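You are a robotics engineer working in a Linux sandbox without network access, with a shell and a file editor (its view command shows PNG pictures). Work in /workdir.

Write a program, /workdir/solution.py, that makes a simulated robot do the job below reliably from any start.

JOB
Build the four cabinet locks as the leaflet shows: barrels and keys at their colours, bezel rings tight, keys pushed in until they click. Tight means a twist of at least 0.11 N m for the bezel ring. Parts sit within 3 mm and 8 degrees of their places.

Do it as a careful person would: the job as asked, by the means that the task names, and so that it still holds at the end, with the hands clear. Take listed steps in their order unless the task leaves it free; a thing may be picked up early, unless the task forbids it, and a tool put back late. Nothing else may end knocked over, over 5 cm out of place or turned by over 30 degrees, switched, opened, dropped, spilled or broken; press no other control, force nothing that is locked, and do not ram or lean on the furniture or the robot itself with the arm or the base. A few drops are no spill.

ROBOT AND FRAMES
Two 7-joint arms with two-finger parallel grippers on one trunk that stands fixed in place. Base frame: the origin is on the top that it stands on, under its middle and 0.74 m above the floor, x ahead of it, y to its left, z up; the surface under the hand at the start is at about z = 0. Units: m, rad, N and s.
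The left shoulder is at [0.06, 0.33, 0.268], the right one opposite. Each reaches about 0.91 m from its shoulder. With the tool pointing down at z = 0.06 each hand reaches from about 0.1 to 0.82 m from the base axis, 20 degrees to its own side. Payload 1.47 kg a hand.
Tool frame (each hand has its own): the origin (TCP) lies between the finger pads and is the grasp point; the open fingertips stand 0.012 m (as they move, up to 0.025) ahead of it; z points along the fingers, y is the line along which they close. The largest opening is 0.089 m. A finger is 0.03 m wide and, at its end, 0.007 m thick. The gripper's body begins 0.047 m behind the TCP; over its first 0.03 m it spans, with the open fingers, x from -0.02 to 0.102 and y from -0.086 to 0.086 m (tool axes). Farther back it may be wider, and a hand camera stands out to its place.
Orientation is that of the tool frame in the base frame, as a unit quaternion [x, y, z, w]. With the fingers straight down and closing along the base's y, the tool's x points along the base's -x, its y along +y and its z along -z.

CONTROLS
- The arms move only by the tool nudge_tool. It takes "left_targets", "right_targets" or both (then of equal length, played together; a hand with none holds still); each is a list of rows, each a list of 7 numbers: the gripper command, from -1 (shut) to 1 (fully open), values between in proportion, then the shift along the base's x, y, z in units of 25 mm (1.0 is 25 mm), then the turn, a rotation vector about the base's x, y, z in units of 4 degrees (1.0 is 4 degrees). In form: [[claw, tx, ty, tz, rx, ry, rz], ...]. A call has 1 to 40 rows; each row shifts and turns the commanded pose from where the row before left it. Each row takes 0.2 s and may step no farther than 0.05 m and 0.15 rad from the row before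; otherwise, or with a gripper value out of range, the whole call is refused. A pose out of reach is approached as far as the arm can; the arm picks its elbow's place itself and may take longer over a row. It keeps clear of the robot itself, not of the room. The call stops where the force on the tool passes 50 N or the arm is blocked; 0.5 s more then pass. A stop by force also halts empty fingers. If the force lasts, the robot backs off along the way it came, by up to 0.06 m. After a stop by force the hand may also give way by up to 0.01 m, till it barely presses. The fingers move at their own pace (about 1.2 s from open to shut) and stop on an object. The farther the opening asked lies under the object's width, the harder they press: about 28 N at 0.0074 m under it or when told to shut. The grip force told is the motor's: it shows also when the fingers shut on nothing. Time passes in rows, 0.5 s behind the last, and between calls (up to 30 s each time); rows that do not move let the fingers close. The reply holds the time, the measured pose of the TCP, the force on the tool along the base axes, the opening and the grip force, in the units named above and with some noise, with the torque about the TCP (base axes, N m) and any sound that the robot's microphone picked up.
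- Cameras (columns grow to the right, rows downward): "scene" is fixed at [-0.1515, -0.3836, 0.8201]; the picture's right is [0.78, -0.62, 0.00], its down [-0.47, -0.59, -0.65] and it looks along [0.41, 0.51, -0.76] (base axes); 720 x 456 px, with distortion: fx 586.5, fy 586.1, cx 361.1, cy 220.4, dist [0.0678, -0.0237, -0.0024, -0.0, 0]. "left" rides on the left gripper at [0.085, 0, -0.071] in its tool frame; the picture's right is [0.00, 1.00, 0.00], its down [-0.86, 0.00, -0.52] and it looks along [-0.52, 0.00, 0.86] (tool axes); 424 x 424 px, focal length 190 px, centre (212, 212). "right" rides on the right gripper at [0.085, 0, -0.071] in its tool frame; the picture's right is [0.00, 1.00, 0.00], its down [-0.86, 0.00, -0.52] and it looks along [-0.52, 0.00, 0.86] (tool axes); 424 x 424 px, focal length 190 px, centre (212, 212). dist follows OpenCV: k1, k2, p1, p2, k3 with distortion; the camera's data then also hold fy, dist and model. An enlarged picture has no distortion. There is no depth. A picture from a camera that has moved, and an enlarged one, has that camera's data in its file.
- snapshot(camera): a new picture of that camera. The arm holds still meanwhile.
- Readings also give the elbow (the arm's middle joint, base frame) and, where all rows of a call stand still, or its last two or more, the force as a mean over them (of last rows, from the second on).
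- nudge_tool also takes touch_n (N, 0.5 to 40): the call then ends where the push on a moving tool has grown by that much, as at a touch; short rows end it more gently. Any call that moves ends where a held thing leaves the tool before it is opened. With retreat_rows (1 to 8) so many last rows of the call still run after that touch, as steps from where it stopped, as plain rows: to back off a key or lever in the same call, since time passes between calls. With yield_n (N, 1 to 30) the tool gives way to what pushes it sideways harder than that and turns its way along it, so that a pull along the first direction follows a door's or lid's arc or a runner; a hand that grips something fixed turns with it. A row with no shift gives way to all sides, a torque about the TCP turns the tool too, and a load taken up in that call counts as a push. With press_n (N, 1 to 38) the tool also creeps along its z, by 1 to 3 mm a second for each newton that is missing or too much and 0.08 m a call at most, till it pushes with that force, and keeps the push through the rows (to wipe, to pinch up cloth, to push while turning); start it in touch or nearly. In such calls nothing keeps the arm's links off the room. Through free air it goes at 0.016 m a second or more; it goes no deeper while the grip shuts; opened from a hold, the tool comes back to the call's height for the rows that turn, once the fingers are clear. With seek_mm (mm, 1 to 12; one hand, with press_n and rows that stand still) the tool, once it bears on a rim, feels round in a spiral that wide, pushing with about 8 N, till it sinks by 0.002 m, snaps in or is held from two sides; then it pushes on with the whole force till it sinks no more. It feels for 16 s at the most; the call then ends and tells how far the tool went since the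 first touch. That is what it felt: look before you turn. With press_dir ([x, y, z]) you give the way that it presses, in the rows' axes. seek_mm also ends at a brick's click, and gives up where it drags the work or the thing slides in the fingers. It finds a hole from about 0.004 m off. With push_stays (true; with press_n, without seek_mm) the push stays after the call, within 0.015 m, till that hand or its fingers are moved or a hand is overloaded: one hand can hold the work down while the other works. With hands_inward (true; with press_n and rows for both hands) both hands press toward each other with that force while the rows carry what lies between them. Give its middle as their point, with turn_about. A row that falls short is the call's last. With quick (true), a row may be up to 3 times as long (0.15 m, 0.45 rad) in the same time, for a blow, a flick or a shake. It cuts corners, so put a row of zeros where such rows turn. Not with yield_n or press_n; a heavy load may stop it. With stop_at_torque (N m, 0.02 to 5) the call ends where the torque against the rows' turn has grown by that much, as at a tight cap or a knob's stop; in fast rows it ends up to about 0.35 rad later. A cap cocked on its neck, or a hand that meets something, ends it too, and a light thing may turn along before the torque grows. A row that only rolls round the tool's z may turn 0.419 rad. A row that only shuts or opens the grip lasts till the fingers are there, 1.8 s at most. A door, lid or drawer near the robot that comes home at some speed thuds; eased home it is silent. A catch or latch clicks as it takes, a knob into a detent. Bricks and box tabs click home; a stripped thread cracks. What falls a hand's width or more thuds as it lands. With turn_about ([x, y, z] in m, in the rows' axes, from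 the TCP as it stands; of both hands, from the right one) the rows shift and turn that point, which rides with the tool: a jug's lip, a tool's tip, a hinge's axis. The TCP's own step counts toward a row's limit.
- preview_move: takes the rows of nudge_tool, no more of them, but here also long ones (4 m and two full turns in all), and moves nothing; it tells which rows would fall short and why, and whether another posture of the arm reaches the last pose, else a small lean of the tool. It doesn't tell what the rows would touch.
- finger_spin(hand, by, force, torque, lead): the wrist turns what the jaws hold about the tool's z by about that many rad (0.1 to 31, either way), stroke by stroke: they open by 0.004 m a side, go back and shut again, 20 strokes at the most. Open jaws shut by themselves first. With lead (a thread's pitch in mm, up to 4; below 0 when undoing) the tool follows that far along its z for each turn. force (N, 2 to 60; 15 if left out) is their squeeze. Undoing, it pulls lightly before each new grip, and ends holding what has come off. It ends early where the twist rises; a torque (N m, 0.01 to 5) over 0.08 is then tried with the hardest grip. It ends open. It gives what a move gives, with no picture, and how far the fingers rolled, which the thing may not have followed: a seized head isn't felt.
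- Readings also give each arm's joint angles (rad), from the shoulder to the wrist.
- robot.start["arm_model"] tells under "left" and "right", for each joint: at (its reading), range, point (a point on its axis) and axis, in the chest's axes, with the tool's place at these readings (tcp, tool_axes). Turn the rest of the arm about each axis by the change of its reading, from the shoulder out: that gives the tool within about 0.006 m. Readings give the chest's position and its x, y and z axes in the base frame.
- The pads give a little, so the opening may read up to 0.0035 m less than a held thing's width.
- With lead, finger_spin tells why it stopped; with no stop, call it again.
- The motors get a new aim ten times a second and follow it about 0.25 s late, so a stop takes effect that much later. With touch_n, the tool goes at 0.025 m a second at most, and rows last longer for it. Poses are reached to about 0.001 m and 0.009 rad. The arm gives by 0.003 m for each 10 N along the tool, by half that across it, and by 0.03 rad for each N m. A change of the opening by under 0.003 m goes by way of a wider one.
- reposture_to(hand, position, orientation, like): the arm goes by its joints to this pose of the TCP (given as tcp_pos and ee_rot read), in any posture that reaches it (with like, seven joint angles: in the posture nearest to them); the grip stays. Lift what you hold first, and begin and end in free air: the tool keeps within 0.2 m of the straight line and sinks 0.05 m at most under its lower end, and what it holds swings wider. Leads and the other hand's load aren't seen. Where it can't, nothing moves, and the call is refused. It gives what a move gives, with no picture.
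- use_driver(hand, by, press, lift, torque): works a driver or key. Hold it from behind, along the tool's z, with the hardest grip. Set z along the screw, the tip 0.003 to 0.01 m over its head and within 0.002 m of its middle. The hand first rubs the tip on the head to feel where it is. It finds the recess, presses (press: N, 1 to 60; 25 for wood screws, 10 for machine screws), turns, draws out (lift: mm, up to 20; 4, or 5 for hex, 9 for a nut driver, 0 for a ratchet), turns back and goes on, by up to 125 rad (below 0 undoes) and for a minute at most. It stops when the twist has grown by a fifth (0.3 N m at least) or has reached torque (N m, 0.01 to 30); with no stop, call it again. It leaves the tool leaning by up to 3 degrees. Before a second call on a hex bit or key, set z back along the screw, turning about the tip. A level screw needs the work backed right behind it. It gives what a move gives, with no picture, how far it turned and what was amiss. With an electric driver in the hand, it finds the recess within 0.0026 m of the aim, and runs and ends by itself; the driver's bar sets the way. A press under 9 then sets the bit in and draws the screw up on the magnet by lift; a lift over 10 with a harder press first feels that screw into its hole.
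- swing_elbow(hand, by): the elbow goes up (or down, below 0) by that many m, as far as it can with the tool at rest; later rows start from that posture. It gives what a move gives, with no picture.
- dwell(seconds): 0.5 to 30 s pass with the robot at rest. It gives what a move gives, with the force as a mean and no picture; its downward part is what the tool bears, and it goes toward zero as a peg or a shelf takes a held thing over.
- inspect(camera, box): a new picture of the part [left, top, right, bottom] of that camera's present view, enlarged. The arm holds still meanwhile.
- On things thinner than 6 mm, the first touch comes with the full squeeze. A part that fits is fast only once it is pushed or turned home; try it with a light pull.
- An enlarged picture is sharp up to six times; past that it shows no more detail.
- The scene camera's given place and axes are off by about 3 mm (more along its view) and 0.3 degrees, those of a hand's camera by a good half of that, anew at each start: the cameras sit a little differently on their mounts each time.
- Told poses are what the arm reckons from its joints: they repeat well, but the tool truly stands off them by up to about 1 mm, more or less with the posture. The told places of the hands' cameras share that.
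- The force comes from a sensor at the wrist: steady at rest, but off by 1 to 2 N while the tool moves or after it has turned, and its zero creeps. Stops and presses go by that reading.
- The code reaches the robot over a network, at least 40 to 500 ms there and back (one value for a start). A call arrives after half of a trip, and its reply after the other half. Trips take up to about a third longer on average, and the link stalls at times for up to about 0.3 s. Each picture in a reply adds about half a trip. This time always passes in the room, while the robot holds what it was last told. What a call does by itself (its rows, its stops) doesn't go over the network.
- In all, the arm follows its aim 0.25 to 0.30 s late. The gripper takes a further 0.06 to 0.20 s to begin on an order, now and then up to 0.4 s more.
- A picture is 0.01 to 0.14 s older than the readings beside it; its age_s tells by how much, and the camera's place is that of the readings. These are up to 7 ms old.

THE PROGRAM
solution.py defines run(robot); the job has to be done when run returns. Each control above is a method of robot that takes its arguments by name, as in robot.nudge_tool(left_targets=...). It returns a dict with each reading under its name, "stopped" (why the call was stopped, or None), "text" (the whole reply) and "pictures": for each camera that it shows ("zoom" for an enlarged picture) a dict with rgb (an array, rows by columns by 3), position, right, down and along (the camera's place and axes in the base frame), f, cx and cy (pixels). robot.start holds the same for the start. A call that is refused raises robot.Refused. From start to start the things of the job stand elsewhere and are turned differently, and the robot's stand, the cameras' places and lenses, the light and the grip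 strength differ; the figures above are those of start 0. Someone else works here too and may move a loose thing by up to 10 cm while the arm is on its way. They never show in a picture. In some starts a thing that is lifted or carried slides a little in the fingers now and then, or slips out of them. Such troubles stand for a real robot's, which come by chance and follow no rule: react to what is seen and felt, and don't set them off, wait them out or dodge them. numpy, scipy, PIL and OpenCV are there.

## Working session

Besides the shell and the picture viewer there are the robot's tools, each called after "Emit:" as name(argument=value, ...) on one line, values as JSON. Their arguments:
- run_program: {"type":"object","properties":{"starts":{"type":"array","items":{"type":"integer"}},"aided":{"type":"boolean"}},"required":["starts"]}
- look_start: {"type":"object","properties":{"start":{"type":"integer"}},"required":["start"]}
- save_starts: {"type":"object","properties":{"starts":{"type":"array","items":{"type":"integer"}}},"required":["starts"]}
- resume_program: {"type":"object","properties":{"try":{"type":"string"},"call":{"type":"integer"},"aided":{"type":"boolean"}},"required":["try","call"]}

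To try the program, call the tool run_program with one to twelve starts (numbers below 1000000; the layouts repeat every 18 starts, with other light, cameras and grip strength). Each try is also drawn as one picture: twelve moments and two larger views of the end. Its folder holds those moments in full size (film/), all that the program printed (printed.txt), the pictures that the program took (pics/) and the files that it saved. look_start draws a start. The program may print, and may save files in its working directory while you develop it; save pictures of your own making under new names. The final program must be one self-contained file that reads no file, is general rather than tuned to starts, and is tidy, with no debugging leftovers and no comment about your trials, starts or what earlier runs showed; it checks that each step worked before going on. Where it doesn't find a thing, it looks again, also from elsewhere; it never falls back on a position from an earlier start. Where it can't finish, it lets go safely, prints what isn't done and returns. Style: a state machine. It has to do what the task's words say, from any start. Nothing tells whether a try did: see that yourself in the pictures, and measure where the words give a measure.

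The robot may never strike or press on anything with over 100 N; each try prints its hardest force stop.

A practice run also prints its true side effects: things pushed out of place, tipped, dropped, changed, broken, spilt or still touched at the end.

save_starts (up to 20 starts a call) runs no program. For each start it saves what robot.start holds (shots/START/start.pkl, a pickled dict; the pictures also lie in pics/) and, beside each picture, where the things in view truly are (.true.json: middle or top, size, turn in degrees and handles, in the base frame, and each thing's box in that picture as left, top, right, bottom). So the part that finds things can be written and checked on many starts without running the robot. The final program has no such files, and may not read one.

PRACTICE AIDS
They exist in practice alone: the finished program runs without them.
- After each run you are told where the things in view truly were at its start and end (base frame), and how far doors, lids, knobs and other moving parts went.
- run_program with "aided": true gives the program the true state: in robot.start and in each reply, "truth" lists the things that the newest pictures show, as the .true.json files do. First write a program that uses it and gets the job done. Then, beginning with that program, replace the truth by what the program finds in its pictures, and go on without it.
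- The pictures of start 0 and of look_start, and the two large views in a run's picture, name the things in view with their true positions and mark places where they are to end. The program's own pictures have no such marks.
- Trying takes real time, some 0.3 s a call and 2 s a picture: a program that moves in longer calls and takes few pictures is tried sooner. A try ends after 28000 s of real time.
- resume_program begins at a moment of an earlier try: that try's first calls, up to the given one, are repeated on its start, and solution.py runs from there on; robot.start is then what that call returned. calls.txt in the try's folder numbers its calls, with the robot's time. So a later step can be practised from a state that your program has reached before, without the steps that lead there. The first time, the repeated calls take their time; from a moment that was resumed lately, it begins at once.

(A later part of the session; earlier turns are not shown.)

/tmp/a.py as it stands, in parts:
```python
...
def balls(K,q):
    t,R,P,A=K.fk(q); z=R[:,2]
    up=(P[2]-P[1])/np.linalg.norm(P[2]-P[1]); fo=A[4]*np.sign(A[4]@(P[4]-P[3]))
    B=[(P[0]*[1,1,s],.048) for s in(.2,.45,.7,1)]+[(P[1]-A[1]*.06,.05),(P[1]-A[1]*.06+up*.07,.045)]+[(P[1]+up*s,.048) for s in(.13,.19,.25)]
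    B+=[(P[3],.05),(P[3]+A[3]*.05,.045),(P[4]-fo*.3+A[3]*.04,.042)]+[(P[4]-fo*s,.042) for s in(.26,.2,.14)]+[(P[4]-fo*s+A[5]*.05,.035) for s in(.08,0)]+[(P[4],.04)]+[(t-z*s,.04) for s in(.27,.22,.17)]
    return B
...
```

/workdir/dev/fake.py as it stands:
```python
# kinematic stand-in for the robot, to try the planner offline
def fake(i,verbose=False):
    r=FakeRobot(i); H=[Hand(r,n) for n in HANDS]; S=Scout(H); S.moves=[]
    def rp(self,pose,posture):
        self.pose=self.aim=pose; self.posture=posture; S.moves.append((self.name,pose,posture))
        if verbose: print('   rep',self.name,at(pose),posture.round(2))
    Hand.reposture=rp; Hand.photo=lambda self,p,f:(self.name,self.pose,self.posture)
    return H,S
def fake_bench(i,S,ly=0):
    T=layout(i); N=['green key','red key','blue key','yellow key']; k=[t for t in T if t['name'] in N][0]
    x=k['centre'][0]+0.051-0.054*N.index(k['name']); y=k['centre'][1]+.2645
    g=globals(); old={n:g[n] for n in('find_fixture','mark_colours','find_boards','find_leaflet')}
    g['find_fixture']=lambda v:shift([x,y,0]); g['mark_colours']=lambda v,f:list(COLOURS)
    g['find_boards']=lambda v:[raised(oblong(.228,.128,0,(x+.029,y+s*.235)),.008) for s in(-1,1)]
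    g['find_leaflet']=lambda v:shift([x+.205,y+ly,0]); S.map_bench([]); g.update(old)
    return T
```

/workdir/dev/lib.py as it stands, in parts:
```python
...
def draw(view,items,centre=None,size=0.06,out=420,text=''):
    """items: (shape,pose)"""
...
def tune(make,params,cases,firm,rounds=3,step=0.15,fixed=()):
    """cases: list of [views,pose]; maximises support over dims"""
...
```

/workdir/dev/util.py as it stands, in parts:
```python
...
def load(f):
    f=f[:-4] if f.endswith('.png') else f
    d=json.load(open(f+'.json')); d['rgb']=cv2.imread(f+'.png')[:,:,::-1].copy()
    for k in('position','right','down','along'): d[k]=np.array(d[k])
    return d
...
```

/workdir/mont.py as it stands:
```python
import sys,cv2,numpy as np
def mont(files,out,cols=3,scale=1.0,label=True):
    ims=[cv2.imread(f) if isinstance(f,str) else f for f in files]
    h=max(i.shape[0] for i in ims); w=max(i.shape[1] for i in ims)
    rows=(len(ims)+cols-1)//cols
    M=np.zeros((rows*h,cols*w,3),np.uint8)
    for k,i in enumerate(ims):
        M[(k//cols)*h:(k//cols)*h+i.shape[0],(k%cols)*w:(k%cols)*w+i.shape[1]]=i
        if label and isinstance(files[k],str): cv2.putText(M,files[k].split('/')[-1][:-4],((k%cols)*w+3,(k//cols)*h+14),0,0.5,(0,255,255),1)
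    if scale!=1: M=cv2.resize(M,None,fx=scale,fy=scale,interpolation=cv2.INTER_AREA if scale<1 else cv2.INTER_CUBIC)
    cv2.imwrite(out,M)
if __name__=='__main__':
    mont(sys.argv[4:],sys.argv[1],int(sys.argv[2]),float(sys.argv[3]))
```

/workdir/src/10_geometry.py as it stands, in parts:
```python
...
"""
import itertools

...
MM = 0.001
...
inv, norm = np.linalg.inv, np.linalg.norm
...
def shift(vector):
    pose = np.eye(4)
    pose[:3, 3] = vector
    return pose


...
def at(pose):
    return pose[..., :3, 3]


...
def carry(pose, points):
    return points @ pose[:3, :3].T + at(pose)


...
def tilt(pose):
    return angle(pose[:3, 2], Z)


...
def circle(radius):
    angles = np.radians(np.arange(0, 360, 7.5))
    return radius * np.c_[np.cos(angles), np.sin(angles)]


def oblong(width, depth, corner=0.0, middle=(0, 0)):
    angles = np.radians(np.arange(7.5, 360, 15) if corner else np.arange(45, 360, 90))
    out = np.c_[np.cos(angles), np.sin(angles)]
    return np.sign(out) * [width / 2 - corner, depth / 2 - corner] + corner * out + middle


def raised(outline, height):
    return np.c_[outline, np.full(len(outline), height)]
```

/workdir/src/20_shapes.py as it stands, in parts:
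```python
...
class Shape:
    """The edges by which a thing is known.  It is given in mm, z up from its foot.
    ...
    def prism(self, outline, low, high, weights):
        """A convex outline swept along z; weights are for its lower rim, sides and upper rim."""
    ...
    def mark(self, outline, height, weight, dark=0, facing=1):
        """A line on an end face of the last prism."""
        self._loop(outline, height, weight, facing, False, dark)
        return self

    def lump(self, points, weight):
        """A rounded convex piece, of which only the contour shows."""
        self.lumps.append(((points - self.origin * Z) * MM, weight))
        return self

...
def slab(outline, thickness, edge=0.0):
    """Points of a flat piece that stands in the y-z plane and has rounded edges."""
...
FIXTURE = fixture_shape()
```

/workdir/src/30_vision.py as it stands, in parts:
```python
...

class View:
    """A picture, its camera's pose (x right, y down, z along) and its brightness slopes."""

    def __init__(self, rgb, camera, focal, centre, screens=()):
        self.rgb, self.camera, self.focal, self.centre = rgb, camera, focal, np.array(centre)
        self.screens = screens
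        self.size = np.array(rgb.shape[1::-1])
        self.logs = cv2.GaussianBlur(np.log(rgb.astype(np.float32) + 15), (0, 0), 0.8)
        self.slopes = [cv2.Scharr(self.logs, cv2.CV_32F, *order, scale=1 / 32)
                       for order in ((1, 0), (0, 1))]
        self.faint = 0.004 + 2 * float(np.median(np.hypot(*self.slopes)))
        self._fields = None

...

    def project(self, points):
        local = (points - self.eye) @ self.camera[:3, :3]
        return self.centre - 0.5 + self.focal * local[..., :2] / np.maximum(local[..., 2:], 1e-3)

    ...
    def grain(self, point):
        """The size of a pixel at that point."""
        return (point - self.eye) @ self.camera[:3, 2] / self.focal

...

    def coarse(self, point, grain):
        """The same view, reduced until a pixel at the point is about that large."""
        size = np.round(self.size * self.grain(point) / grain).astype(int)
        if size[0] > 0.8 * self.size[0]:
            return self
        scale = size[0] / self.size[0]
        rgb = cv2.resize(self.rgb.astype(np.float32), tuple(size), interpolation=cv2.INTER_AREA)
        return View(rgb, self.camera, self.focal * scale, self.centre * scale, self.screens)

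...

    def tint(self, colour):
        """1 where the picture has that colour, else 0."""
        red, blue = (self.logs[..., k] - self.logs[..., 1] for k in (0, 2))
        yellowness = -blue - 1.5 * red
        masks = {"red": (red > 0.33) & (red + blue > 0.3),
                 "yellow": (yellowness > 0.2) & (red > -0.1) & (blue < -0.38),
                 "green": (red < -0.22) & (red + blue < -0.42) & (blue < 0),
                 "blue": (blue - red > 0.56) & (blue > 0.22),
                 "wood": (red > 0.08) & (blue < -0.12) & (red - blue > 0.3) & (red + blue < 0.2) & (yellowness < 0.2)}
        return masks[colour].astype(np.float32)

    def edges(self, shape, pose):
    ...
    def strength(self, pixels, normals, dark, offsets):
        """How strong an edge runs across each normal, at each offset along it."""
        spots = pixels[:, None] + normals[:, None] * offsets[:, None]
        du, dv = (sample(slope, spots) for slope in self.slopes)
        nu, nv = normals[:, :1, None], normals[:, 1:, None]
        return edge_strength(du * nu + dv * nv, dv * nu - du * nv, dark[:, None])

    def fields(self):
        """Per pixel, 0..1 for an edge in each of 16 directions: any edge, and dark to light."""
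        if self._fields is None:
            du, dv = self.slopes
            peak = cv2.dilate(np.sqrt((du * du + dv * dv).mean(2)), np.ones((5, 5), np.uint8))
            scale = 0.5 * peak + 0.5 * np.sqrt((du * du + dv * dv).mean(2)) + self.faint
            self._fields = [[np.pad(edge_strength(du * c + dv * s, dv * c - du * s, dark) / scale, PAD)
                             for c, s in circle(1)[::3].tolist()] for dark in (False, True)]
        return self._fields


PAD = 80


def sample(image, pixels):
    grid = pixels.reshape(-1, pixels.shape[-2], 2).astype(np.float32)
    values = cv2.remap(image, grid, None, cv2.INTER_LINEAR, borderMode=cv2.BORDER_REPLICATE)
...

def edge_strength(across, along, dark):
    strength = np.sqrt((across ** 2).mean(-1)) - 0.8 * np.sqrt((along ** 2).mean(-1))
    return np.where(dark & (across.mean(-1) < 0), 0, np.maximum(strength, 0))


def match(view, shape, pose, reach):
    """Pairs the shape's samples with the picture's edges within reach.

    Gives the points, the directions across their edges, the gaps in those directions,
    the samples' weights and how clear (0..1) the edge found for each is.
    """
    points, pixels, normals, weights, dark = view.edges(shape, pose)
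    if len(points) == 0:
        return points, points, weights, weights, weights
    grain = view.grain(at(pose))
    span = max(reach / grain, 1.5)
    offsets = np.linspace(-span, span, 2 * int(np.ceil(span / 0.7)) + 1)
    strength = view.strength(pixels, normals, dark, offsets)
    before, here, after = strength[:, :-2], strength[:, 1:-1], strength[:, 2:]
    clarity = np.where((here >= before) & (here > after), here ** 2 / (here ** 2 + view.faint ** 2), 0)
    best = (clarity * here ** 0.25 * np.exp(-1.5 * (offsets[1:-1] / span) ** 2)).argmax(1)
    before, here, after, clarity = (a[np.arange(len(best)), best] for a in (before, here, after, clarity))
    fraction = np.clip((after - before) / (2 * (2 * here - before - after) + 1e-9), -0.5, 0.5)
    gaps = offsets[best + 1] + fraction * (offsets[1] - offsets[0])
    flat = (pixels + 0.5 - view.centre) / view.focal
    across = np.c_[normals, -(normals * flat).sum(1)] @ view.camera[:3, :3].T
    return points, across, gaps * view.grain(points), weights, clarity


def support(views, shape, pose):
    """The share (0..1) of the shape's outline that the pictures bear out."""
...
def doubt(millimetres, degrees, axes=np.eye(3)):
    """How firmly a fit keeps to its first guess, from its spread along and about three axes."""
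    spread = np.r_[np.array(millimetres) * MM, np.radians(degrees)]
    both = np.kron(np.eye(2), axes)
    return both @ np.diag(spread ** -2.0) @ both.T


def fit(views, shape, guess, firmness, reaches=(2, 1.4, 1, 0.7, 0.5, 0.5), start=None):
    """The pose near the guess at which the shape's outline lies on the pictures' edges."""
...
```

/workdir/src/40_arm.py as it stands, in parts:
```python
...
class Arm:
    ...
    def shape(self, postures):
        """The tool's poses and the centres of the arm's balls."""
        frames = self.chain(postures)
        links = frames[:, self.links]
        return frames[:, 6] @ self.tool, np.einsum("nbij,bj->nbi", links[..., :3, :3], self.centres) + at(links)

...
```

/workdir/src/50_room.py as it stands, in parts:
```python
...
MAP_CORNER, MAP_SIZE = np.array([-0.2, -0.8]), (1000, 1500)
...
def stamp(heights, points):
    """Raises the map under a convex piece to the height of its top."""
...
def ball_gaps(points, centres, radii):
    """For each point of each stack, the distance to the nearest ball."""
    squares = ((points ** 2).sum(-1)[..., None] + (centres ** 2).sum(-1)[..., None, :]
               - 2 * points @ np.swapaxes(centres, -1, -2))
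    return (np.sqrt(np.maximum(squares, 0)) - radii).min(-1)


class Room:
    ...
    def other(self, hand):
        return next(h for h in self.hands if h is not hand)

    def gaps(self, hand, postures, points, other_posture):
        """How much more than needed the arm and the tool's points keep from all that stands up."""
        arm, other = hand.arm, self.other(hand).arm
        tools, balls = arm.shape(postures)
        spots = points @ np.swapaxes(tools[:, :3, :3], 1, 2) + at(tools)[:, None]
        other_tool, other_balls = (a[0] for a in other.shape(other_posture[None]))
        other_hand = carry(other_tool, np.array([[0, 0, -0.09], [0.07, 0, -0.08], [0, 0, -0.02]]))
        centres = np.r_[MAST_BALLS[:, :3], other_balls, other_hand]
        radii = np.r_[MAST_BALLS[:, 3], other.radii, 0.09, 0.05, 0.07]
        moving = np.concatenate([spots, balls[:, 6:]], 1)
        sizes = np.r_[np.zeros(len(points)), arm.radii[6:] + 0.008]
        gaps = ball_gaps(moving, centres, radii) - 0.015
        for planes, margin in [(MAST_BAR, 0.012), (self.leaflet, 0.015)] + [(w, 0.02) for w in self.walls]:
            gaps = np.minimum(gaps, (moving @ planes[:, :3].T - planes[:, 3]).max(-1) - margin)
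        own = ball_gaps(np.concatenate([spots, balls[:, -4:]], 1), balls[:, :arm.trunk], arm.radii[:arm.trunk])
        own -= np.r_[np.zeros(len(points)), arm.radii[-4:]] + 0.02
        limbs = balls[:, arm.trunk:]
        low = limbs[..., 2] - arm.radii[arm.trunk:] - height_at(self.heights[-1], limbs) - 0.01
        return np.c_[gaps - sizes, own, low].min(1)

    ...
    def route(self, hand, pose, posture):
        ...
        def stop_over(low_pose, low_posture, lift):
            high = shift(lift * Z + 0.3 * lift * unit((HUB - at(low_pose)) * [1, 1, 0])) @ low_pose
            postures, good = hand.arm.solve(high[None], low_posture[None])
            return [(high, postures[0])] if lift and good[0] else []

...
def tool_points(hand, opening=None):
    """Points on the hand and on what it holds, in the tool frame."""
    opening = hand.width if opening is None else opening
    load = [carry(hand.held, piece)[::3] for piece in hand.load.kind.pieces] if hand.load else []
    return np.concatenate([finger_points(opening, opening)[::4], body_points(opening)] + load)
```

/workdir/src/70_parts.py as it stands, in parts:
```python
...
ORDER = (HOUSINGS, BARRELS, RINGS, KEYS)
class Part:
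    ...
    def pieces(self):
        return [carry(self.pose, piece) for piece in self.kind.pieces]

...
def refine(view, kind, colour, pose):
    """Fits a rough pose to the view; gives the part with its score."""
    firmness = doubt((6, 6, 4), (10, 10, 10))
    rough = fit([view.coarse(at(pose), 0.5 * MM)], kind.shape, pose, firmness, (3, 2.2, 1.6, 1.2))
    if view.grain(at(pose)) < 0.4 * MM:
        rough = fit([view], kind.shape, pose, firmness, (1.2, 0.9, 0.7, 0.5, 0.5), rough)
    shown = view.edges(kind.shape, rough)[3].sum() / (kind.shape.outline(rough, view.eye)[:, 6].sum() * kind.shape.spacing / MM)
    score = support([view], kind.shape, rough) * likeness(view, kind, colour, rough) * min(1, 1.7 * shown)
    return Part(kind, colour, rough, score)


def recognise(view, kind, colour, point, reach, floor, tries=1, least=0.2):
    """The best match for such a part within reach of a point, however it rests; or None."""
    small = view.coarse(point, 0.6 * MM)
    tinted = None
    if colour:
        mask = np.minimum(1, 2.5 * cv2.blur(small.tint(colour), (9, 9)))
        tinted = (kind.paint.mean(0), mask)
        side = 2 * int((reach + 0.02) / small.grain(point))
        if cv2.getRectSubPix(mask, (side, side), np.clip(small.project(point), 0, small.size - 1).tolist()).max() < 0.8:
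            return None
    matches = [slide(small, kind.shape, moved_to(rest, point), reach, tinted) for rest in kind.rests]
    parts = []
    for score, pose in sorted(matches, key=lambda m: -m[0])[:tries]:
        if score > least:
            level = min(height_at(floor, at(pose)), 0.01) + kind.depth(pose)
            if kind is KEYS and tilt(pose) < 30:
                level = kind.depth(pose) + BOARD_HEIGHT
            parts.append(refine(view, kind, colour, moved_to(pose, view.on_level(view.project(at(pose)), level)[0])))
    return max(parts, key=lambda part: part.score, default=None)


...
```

```bash
cd /workdir && cat > /tmp/t.py <<'E'
exec(open('/workdir/dev/lib.py').read()); exec(open('/workdir/dev/fake.py').read())
def og(S,h,q):
    o=S.room.other(h); tools,balls=h.arm.shape(np.array([q])); ob=o.arm.shape(o.rest[None])[1][0]
    P=tool_points(h,.089); d=norm(carry(tools[0],P)[:,None]-ob,axis=2)-o.arm.radii; i,j=np.unravel_index(d.argmin(),d.shape)
    e=norm(balls[0][:,None]-ob,axis=2)-o.arm.radii-h.arm.radii[:,None]; k,l=np.unravel_index(e.argmin(),e.shape)
    return 'hand %.3f %s ball%d | arm %.3f %d-%d'%(d.min(),P[i],j,e.min(),k,l),min(d.min(),e.min())
H,S=fake(2)
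for q in ([1.55,0.07,-0.01,2.21,0,0.87,-0.2],[1.37,0.15,0,2.08,0,0.92,-1.42],[1.44,0.27,0,2.1,0.36,0.67,1.86],[1.48,0.22,0,2.19,0.3,0.54,2.29],[1.52,0.19,0,2.25,0.13,0.45,2.8]): print('REF',og(S,H[1],q)[0])
for n in (38,40,43,44,45,48,49,50,52):
    truth,log,sk,F=pickle.load(open(f'runs/010_start{n}/log.pkl','rb'))
    for e in log:
        s,d=og(S,H[e['hand']=='right'],e['q'])
        if d<0.045: print(n,'ok',s)
E
python3 /tmp/t.py
```

```text
REF hand -0.007 [ 0.105  0.012 -0.102] ball6 | arm 0.058 22-7
REF hand 0.014 [ 0.105  0.024 -0.102] ball6 | arm 0.074 22-6
REF hand 0.022 [-0.038  -0.0347 -0.1268] ball6 | arm 0.031 22-6
REF hand 0.028 [-0.038  -0.0173 -0.1268] ball6 | arm 0.034 22-6
REF hand 0.029 [-0.038   0.     -0.1268] ball6 | arm 0.035 22-6
38 ok hand 0.034 [ 0.     0.052 -0.16 ] ball6 | arm 0.044 22-6
38 ok hand 0.016 [ 0.105  0.024 -0.102] ball6 | arm 0.044 22-6
38 ok hand 0.037 [ 0.     -0.052  -0.1434] ball6 | arm 0.049 22-6
38 ok hand 0.019 [ 0.105 -0.024 -0.102] ball6 | arm 0.050 22-6
40 ok hand 0.032 [ 0.     -0.052  -0.1434] ball6 | arm 0.044 22-6
40 ok hand 0.019 [ 0.105 -0.024 -0.102] ball6 | arm 0.043 22-6
44 ok hand 0.039 [ 0.     -0.052  -0.1434] ball6 | arm 0.051 22-6
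44 ok hand 0.017 [ 0.105 -0.024 -0.102] ball6 | arm 0.051 22-6
45 ok hand 0.034 [ 0.105 -0.024 -0.102] ball6 | arm 0.066 22-6
48 ok hand 0.041 [ 0.105   0.024  -0.0668] ball6 | arm 0.137 22-6
50 ok hand 0.015 [ 0.038 -0.052 -0.16 ] ball6 | arm 0.039 22-6
52 ok hand 0.017 [ 0.105  0.012 -0.102] ball6 | arm 0.061 21-7
52 ok hand 0.024 [ 0.105 -0.024 -0.102] ball6 | arm 0.067 22-6
52 ok hand 0.028 [ 0.105  -0.024  -0.0902] ball4 | arm 0.074 22-6
```

```bash
cd /workdir && python3 - <<'E'
p='src/30_vision.py'; s=open(p).read()
a=s.index("        self.logs = cv2.GaussianBlur"); b=s.index("    def project(self")
s=s[:a]+'''
    eye = property(lambda self: at(self.camera))
    logs = property(lambda self: self.developed()[0])
    slopes = property(lambda self: self.developed()[1])
    faint = property(lambda self: self.developed()[2])

    @functools.lru_cache(maxsize=6)
    def developed(self):
        """The logarithms of the colours, their slopes, and the slope of a faint edge."""
        logs = cv2.GaussianBlur(np.log(self.rgb.astype(np.float32) + 15), (0, 0), 0.8)
        du, dv = (cv2.Scharr(logs, cv2.CV_32F, *order, scale=1 / 32) for order in ((1, 0), (0, 1)))
        return logs, (du, dv), 0.004 + 2 * float(np.median(np.hypot(du[::3, ::3], dv[::3, ::3])))

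'''+s[b:]
a=s.index("    def fields(self)"); b=s.index("PAD = 80")
s=s[:a]+'''    @functools.lru_cache(maxsize=1)
    def fields(self):
        """Per pixel, 0..255 for an edge in each of 16 directions: any edge, and dark to light."""
        du, dv = self.slopes
        slope = np.sqrt((du * du + dv * dv) @ THIRDS)
        scale = 255 / (0.5 * cv2.dilate(slope, np.ones((5, 5), np.uint8)) + 0.5 * slope + self.faint)
        plain, rising, falling = [], [], []
        for c, s in circle(1)[:24:3].tolist():
            across = du * c + dv * s
            plain.append(np.pad((scale * edge_strength(across, dv * c - du * s)).astype(np.uint8), PAD))
            rising.append(plain[-1] * np.pad(across @ THIRDS > 0, PAD))
            falling.append(plain[-1] - rising[-1])
        return plain * 2, rising + falling


'''+s[b:]
s=s.replace("PAD = 80\n\n\n","").replace("class View:","PAD = 80\nTHIRDS = np.full(3, 1 / 3, np.float32)\n\n\nclass View:")
a=s.index("def edge_strength"); b=s.index("def match(")
s=s[:a]+'''def edge_strength(across, along):
    return np.maximum(np.sqrt(across ** 2 @ THIRDS) - 0.8 * np.sqrt(along ** 2 @ THIRDS), 0)


'''+s[b:]
s=s.replace("        return edge_strength(du * nu + dv * nv, dv * nu - du * nv, dark[:, None])","""        across = du * nu + dv * nv
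        return edge_strength(across, dv * nu - du * nv) * (~dark[:, None] | (across @ THIRDS > 0))""")
s=s.replace('''    def tint(self, colour):
        """1 where the picture has that colour, else 0."""
''','''    def tint(self, colour):
        """1 where the picture has that colour, else 0."""
        return self.masks()[colour].astype(np.float32)

    @functools.lru_cache(maxsize=6)
    def masks(self):
''').replace("        masks = {","        return {").replace("        return masks[colour].astype(np.float32)\n","")
for k in ('yellow','green','blue','wood'): s=s.replace('                 "%s": ('%k,'                "%s": ('%k)
s=s.replace('''        size = np.round(self.size * self.grain(point) / grain).astype(int)
        if size[0] > 0.8 * self.size[0]:
            return self
        scale = size[0] / self.size[0]
        rgb = cv2.resize(self.rgb.astype(np.float32), tuple(size), interpolation=cv2.INTER_AREA)
''','''        side = 16 * max(4, round(self.size[0] * self.grain(point) / grain / 16))
        return self.reduced(side) if side < 0.8 * self.size[0] else self

    @functools.lru_cache(maxsize=4)
    def reduced(self, side):
        scale = side / self.size[0]
        rgb = cv2.resize(self.rgb.astype(np.float32), (side, side), interpolation=cv2.INTER_AREA)
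''').replace("def coarse(self, point, grain):","def coarse(self, point, grain=0.55 * MM):")
open(p,'w').write(s)
p='src/10_geometry.py'; s=open(p).read(); s=s.replace("import itertools","import functools\nimport itertools"); open(p,'w').write(s)
p='src/70_parts.py'; s=open(p).read(); s=s.replace(", 0.5 * MM)]",")]").replace("view.coarse(point, 0.6 * MM)","view.coarse(point)"); open(p,'w').write(s)
p='src/50_room.py'; s=open(p).read()
s=s.replace("""            return [(high, postures[0])] if lift and good[0] else []""","""            good &= self.gaps(hand, postures, points, self.other(hand).posture) > 0
            return [(high, postures[0])] if lift and good[0] else []""")
s=s.replace("gaps = ball_gaps(moving, centres, radii) - 0.015","gaps = ball_gaps(moving, centres, radii) - np.where(sizes, 0.032, 0.02)")
s=s.replace('''    squares = ((points ** 2)''','''    points, centres, radii = (a.astype(np.float32) for a in (points, centres, radii))
    squares = ((points ** 2)''')
open(p,'w').write(s)
E
cat >> dev/lib.py <<'E'
RUNS=(38,40,43,44,45,48,49,50,52)
def load10(n):
    truth,log,sk,F=pickle.load(open(f'/workdir/runs/010_start{n}/log.pkl','rb'))
    for e in log: e['v']=View(e['rgb'],e['told']@sk[e['hand']],e['f'],e['c'],e['screens'])
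    return truth,log,F
def kind_of(name):
    k=[k for k in ORDER if k.name in name]; return (k[0],name.split()[0] if k[0].paint is not None else None) if k else (None,None)
def floor_of(F):
    fl=np.zeros(MAP_SIZE,np.float32); x,y,_=at(F)
    for p in [raised(oblong(.228,.128,0,(x+.029,y+s*.235)),.008) for s in(-1,1)]+[carry(F,p) for p in FIXTURE.pieces()]: stamp(fl,p)
    return fl
E
cat > /tmp/t.py <<'E'
exec(open('/workdir/dev/lib.py').read())
cases={}
for n in RUNS:
    truth,log,F=load10(n); fl=floor_of(F)
    for t in truth:
        kind,col=kind_of(t['name'])
        if not kind: continue
        es=[e for e in log if e['tag']==t['name'] and norm(e['point'][:2]-t['centre'][:2])<1e-6]; vs=[e['v'] for e in es]
        ps=[recognise(v,kind,col,es[0]['point'],0.01,fl,6) for v in vs]; ps=[p for p in ps if p]
        po=max((fit(vs,kind.shape,p.pose,doubt((5,5,5),(10,10,10)),(3,2,1.5,1,.7,.5,.5)) for p in ps),key=lambda po:support(vs,kind.shape,po))
        cases.setdefault(kind.name,[]).append((n,t,[(v.rgb,v.camera,v.focal,v.centre) for v in vs],po,[(p.pose,p.score) for p in ps],support(vs,kind.shape,po)))
pickle.dump(cases,open('/tmp/cases.pkl','wb'))
for k,C in cases.items():
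    U=[c for c in C if c[1]['tilt']<3]; D=np.array([at(c[3])-c[1]['centre'] for c in U])*1000
    D1=np.array([at(p)-c[1]['centre'] for c in U for p,s in c[4]])*1000
    print(k,len(U),'two',np.median(D,0).round(2),D.std(0).round(2),'one',np.median(D1,0).round(2),D1.std(0).round(2),'tilt',np.percentile([tilt(p) for c in U for p,s in c[4]],[50,90,100]).round(1),'score',np.percentile([s for c in U for p,s in c[4]],[0,10,50]).round(2))
    for c in C:
        if c[1]['tilt']>=3: print('    ',c[0],c[1]['tilt'],round(tilt(c[3]),1),((at(c[3])-c[1]['centre'])*1000).round(1),[(round(tilt(p)),round(s,2)) for p,s in c[4]])
E
time python3 /tmp/t.py
```

```text
housing 34 two [-0.38 -0.13  0.08] [0.89 0.65 0.53] one [-0.13 -0.1   0.92] [1.04 0.77 0.58] tilt [0.9 1.3 1.5] score [0.68 0.73 0.79]
     38 100 98.8 [-1.5 -1.3 -0.2] [(99, 0.72), (81, 0.58)]
     45 73 73.2 [-1.1  0.   0.4] [(69, 0.45), (69, 0.51)]
barrel 33 two [-1.44 -0.22  0.67] [2.54 2.63 0.52] one [-2.51 -0.18 -0.36] [3.13 3.78 1.66] tilt [22.4 24.6 67.5] score [0.29 0.78 0.84]
     40 88 87.8 [-2.  -0.4  0.3] [(113, 0.61), (88, 0.73)]
     48 88 66.8 [ 2.5 -0.2  2.6] [(88, 0.36), (67, 0.43)]
bezel ring 30 two [-0.29  0.02  0.01] [0.6  0.54 0.31] one [0.59 0.14 2.57] [1.02 0.91 0.48] tilt [0.8 1.  3.9] score [0.81 0.84 0.87]
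     40 21 19.2 [-1.6 -0.1  0.4] [(20, 0.87), (20, 0.88)]
     43 20 18.6 [0.3 0.7 0.6] [(19, 0.89), (19, 0.87)]
     44 27 25.4 [-0.7 -0.9  1. ] [(23, 0.93), (27, 0.93)]
     49 22 21.3 [-0.6  0.2  0.2] [(23, 0.93), (22, 0.89)]
     50 17 16.3 [ 0.3 -0.9  0.4] [(16, 0.88), (23, 0.83)]
     52 20 20.7 [ 0.3 -0.1  1. ] [(18, 0.84), (21, 0.84)]
key 36 two [-0.77 -0.15 14.8 ] [1.26 0.84 1.83] one [-1.46 -0.47 11.91] [1.19 1.6  1.48] tilt [2.7 5.9 6.8] score [0.53 0.57 0.66]
real	0m57.239s
user	0m55.159s
sys	0m0.390s
```

```bash
cd /workdir && cat > /tmp/tune.py <<'E'
import sys
exec(open('/workdir/dev/lib.py').read())
View.developed=functools.lru_cache(maxsize=100)(View.developed.__wrapped__)
C=pickle.load(open('/tmp/cases.pkl','rb'))
def cases(name,sh,every=2,dz=0):
    out=[]
    for k,c in enumerate(C[name]):
        if c[1]['tilt']<3 and k%every: continue
        vs=[View(*v) for v in c[2]]; po=c[3]
        if c[1]['tilt']<3: po=shift(np.array(c[1]['centre'])+[0,0,dz])
        elif abs(tilt(po)-c[1]['tilt'])>5: po=c[4][0][0]
        f=doubt((5,5,3),(1,1,1) if c[1]['tilt']<3 else (5,5,5))
        po=fit(vs,sh,po,f,(3,3,2,2,1.5,1,.7,.5,.5)); out.append([vs,po])
    return out
def H(f0,f1,fr,nr,nz,cr,br,bz,ft):
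    return (Shape(17.5).prism(circle(10.6), ft, f0, (.25, .25, 0)).prism(circle(fr), f0, f1, (0.7, 0.7, 1))
            .prism(circle(10.5), f1, 33.5, (0.3, 0.7, 0)).prism(circle(nr), 33.5, nz, (0, 0, 1)).mark(circle(cr), nz, 0.7).mark(circle(br), bz, 2, dark=1))
def B(br,b0,c0,c1,cr,tr,tz):
    return Shape(17,0.8).prism(circle(br),b0,c0,(.3,.6,0)).prism(circle(cr),c0,c1,(1,1,0)).prism(circle(tr),c1,tz,(0,1,1))
def R(r,lo,tr,tz,hr,h2,hz):
    return Shape(6.5).prism(circle(r),lo,12,(.25,.25,0)).prism(circle(tr),12,tz,(0,0,1)).mark(circle(hr),tz,1).mark(circle(h2),hz,1)
def K(w,lo,hi,cor,th,ed):
    return Shape(40).lump(slab(oblong(w,hi-lo,cor,(0,(hi+lo)/2)),th,ed)[:,[1,0,2]],1)
jobs={'H':('housing',H,dict(f0=15,f1=18,fr=14,nr=10.4,nz=35,cr=7.8,br=6.8,bz=34,ft=.8),0,.15),
'B':('barrel',B,dict(br=6.45,b0=5,c0=30.3,c1=32.4,cr=7.3,tr=7,tz=34),0,.15),
'R':('bezel ring',R,dict(r=14.4,lo=0.3,tr=14.2,tz=13,hr=6.1,h2=5.6,hz=12.4),0,.12),
'K':('key',K,dict(w=23.5,lo=30,hi=51,cor=6.5,th=5.8,ed=1.5),.015,.25)}
for j in sys.argv[1]:
    name,mk,P,dz,st=jobs[j]; cs=cases(name,mk(**P),3,dz); print(name,len(cs))
    tune(mk,P,cs,doubt((5,5,3),(1,1,1)),3,st)
    print(np.median([at(c[1])[2]*1000%8 for c in cs]),[round(at(c[1])[2]*1000,1) for c in cs])
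    mont([draw(v,[(mk(**P),c[1])],at(c[1]),0.045,390) for c in cs[:2] for v in c[0]],f'/tmp/{j}.png',4)
E
export OPENBLAS_NUM_THREADS=1; (python3 /tmp/tune.py HK > /tmp/1.txt & python3 /tmp/tune.py BR > /tmp/2.txt; wait); cat /tmp/1.txt /tmp/2.txt | sed 's/np.float64//g'; python3 mont.py pics/a.png 1 0.9 /tmp/B.png /tmp/R.png /tmp/K.png
```

```text
housing 14
0.753 {'f0': 15.07, 'f1': 17.7, 'fr': 14.0, 'nr': 10.62, 'nz': 35.05, 'cr': 7.86, 'br': 6.88, 'bz': 34.18, 'ft': 1.1}
0.774 {'f0': 14.89, 'f1': 17.4, 'fr': 13.99, 'nr': 10.61, 'nz': 35.35, 'cr': 7.85, 'br': 6.9, 'bz': 34.33, 'ft': 0.8}
0.791 {'f0': 14.59, 'f1': 17.31, 'fr': 13.95, 'nr': 10.61, 'nz': 35.54, 'cr': 7.84, 'br': 6.89, 'bz': 34.49, 'ft': 0.65}
1.4149398123172734 [(17.8), (14.0), (17.4), (17.2), (17.3), (17.1), (17.5), (14.8), (17.4), (17.1), (25.5), (18.2), (25.3), (17.2)]
key 12
0.724 {'w': 23.36, 'lo': 29.5, 'hi': 51.22, 'cor': 6.6, 'th': 6.12, 'ed': 1.59}
0.764 {'w': 23.22, 'lo': 29.0, 'hi': 51.72, 'cor': 6.7, 'th': 6.24, 'ed': 1.63}
0.804 {'w': 23.12, 'lo': 28.5, 'hi': 52.22, 'cor': 7.05, 'th': 6.19, 'ed': 1.62}
7.70459252859963 [(48.1), (47.9), (47.5), (47.9), (48.4), (48.0), (47.4), (47.7), (47.7), (48.2), (47.8), (48.0)]
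barrel 13
0.78 {'br': 6.38, 'b0': 5.3, 'c0': 30.43, 'c1': 32.7, 'cr': 7.26, 'tr': 6.87, 'tz': 34.05}
0.782 {'br': 6.39, 'b0': 5.32, 'c0': 30.35, 'c1': 32.85, 'cr': 7.23, 'tr': 6.88, 'tz': 34.07}
0.784 {'br': 6.39, 'b0': 5.37, 'c0': 30.33, 'c1': 33.02, 'cr': 7.21, 'tr': 6.88, 'tz': 34.11}
1.5754455780668657 [(17.4), (25.6), (7.5), (25.8), (25.8), (25.3), (17.7), (25.6), (3.1), (25.5), (17.5), (17.7), (17.0)]
bezel ring 17
0.856 {'r': 14.64, 'lo': 0.06, 'tr': 14.44, 'tz': 12.88, 'hr': 5.86, 'h2': 5.84, 'hz': 12.59}
0.868 {'r': 14.52, 'lo': -0.02, 'tr': 14.47, 'tz': 12.88, 'hr': 5.78, 'h2': 5.79, 'hz': 12.58}
0.868 {'r': 14.49, 'lo': -0.05, 'tr': 14.46, 'tz': 12.87, 'hr': 5.78, 'h2': 5.78, 'hz': 12.58}
6.809759345555696 [(7.2), (15.6), (11.4), (14.8), (11.5), (14.6), (6.9), (13.0), (14.8), (14.8), (7.4), (12.2), (7.1), (7.6), (11.6), (15.0), (11.4)]
```

View /workdir/pics/a.png

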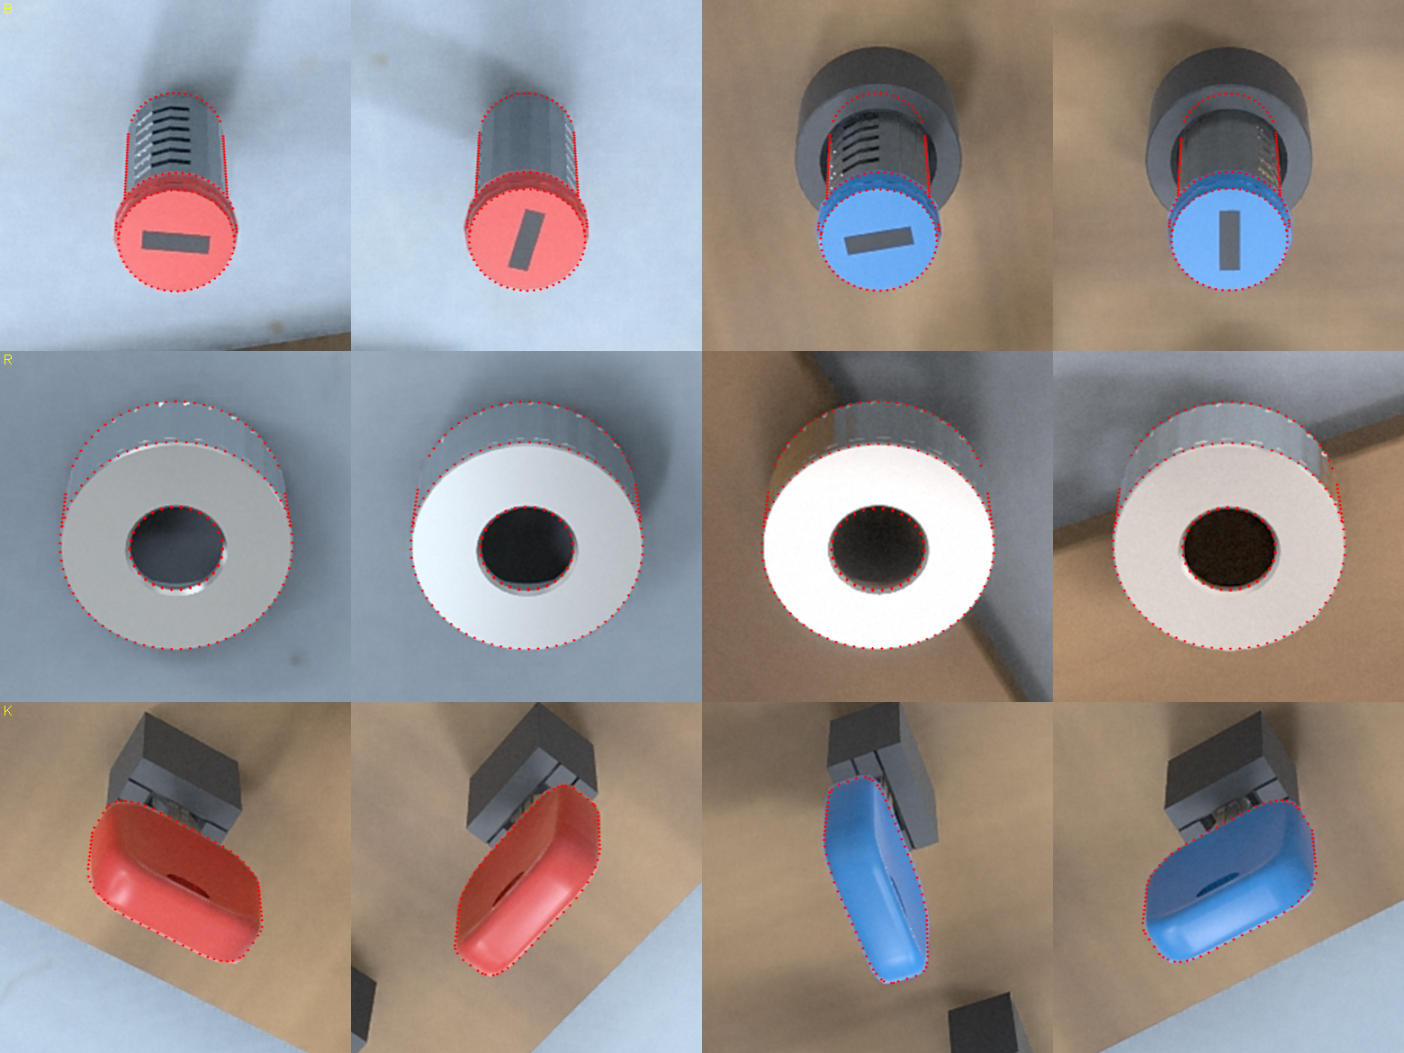

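```bash
cd /workdir && ls && ls src dev && wc -l src/*
```

```text
dev
mont.py
pics
runs
shots
solution.py
src
start0
dev:
base0.py
collect.py
fake.py
lib.py
util.py

src:
10_geometry.py
20_shapes.py
30_vision.py
40_arm.py
50_room.py
60_bench.py
70_parts.py
80_scout.py
  113 src/10_geometry.py
  135 src/20_shapes.py
  201 src/30_vision.py
  212 src/40_arm.py
  198 src/50_room.py
  117 src/60_bench.py
  114 src/70_parts.py
   75 src/80_scout.py
 1165 total
```

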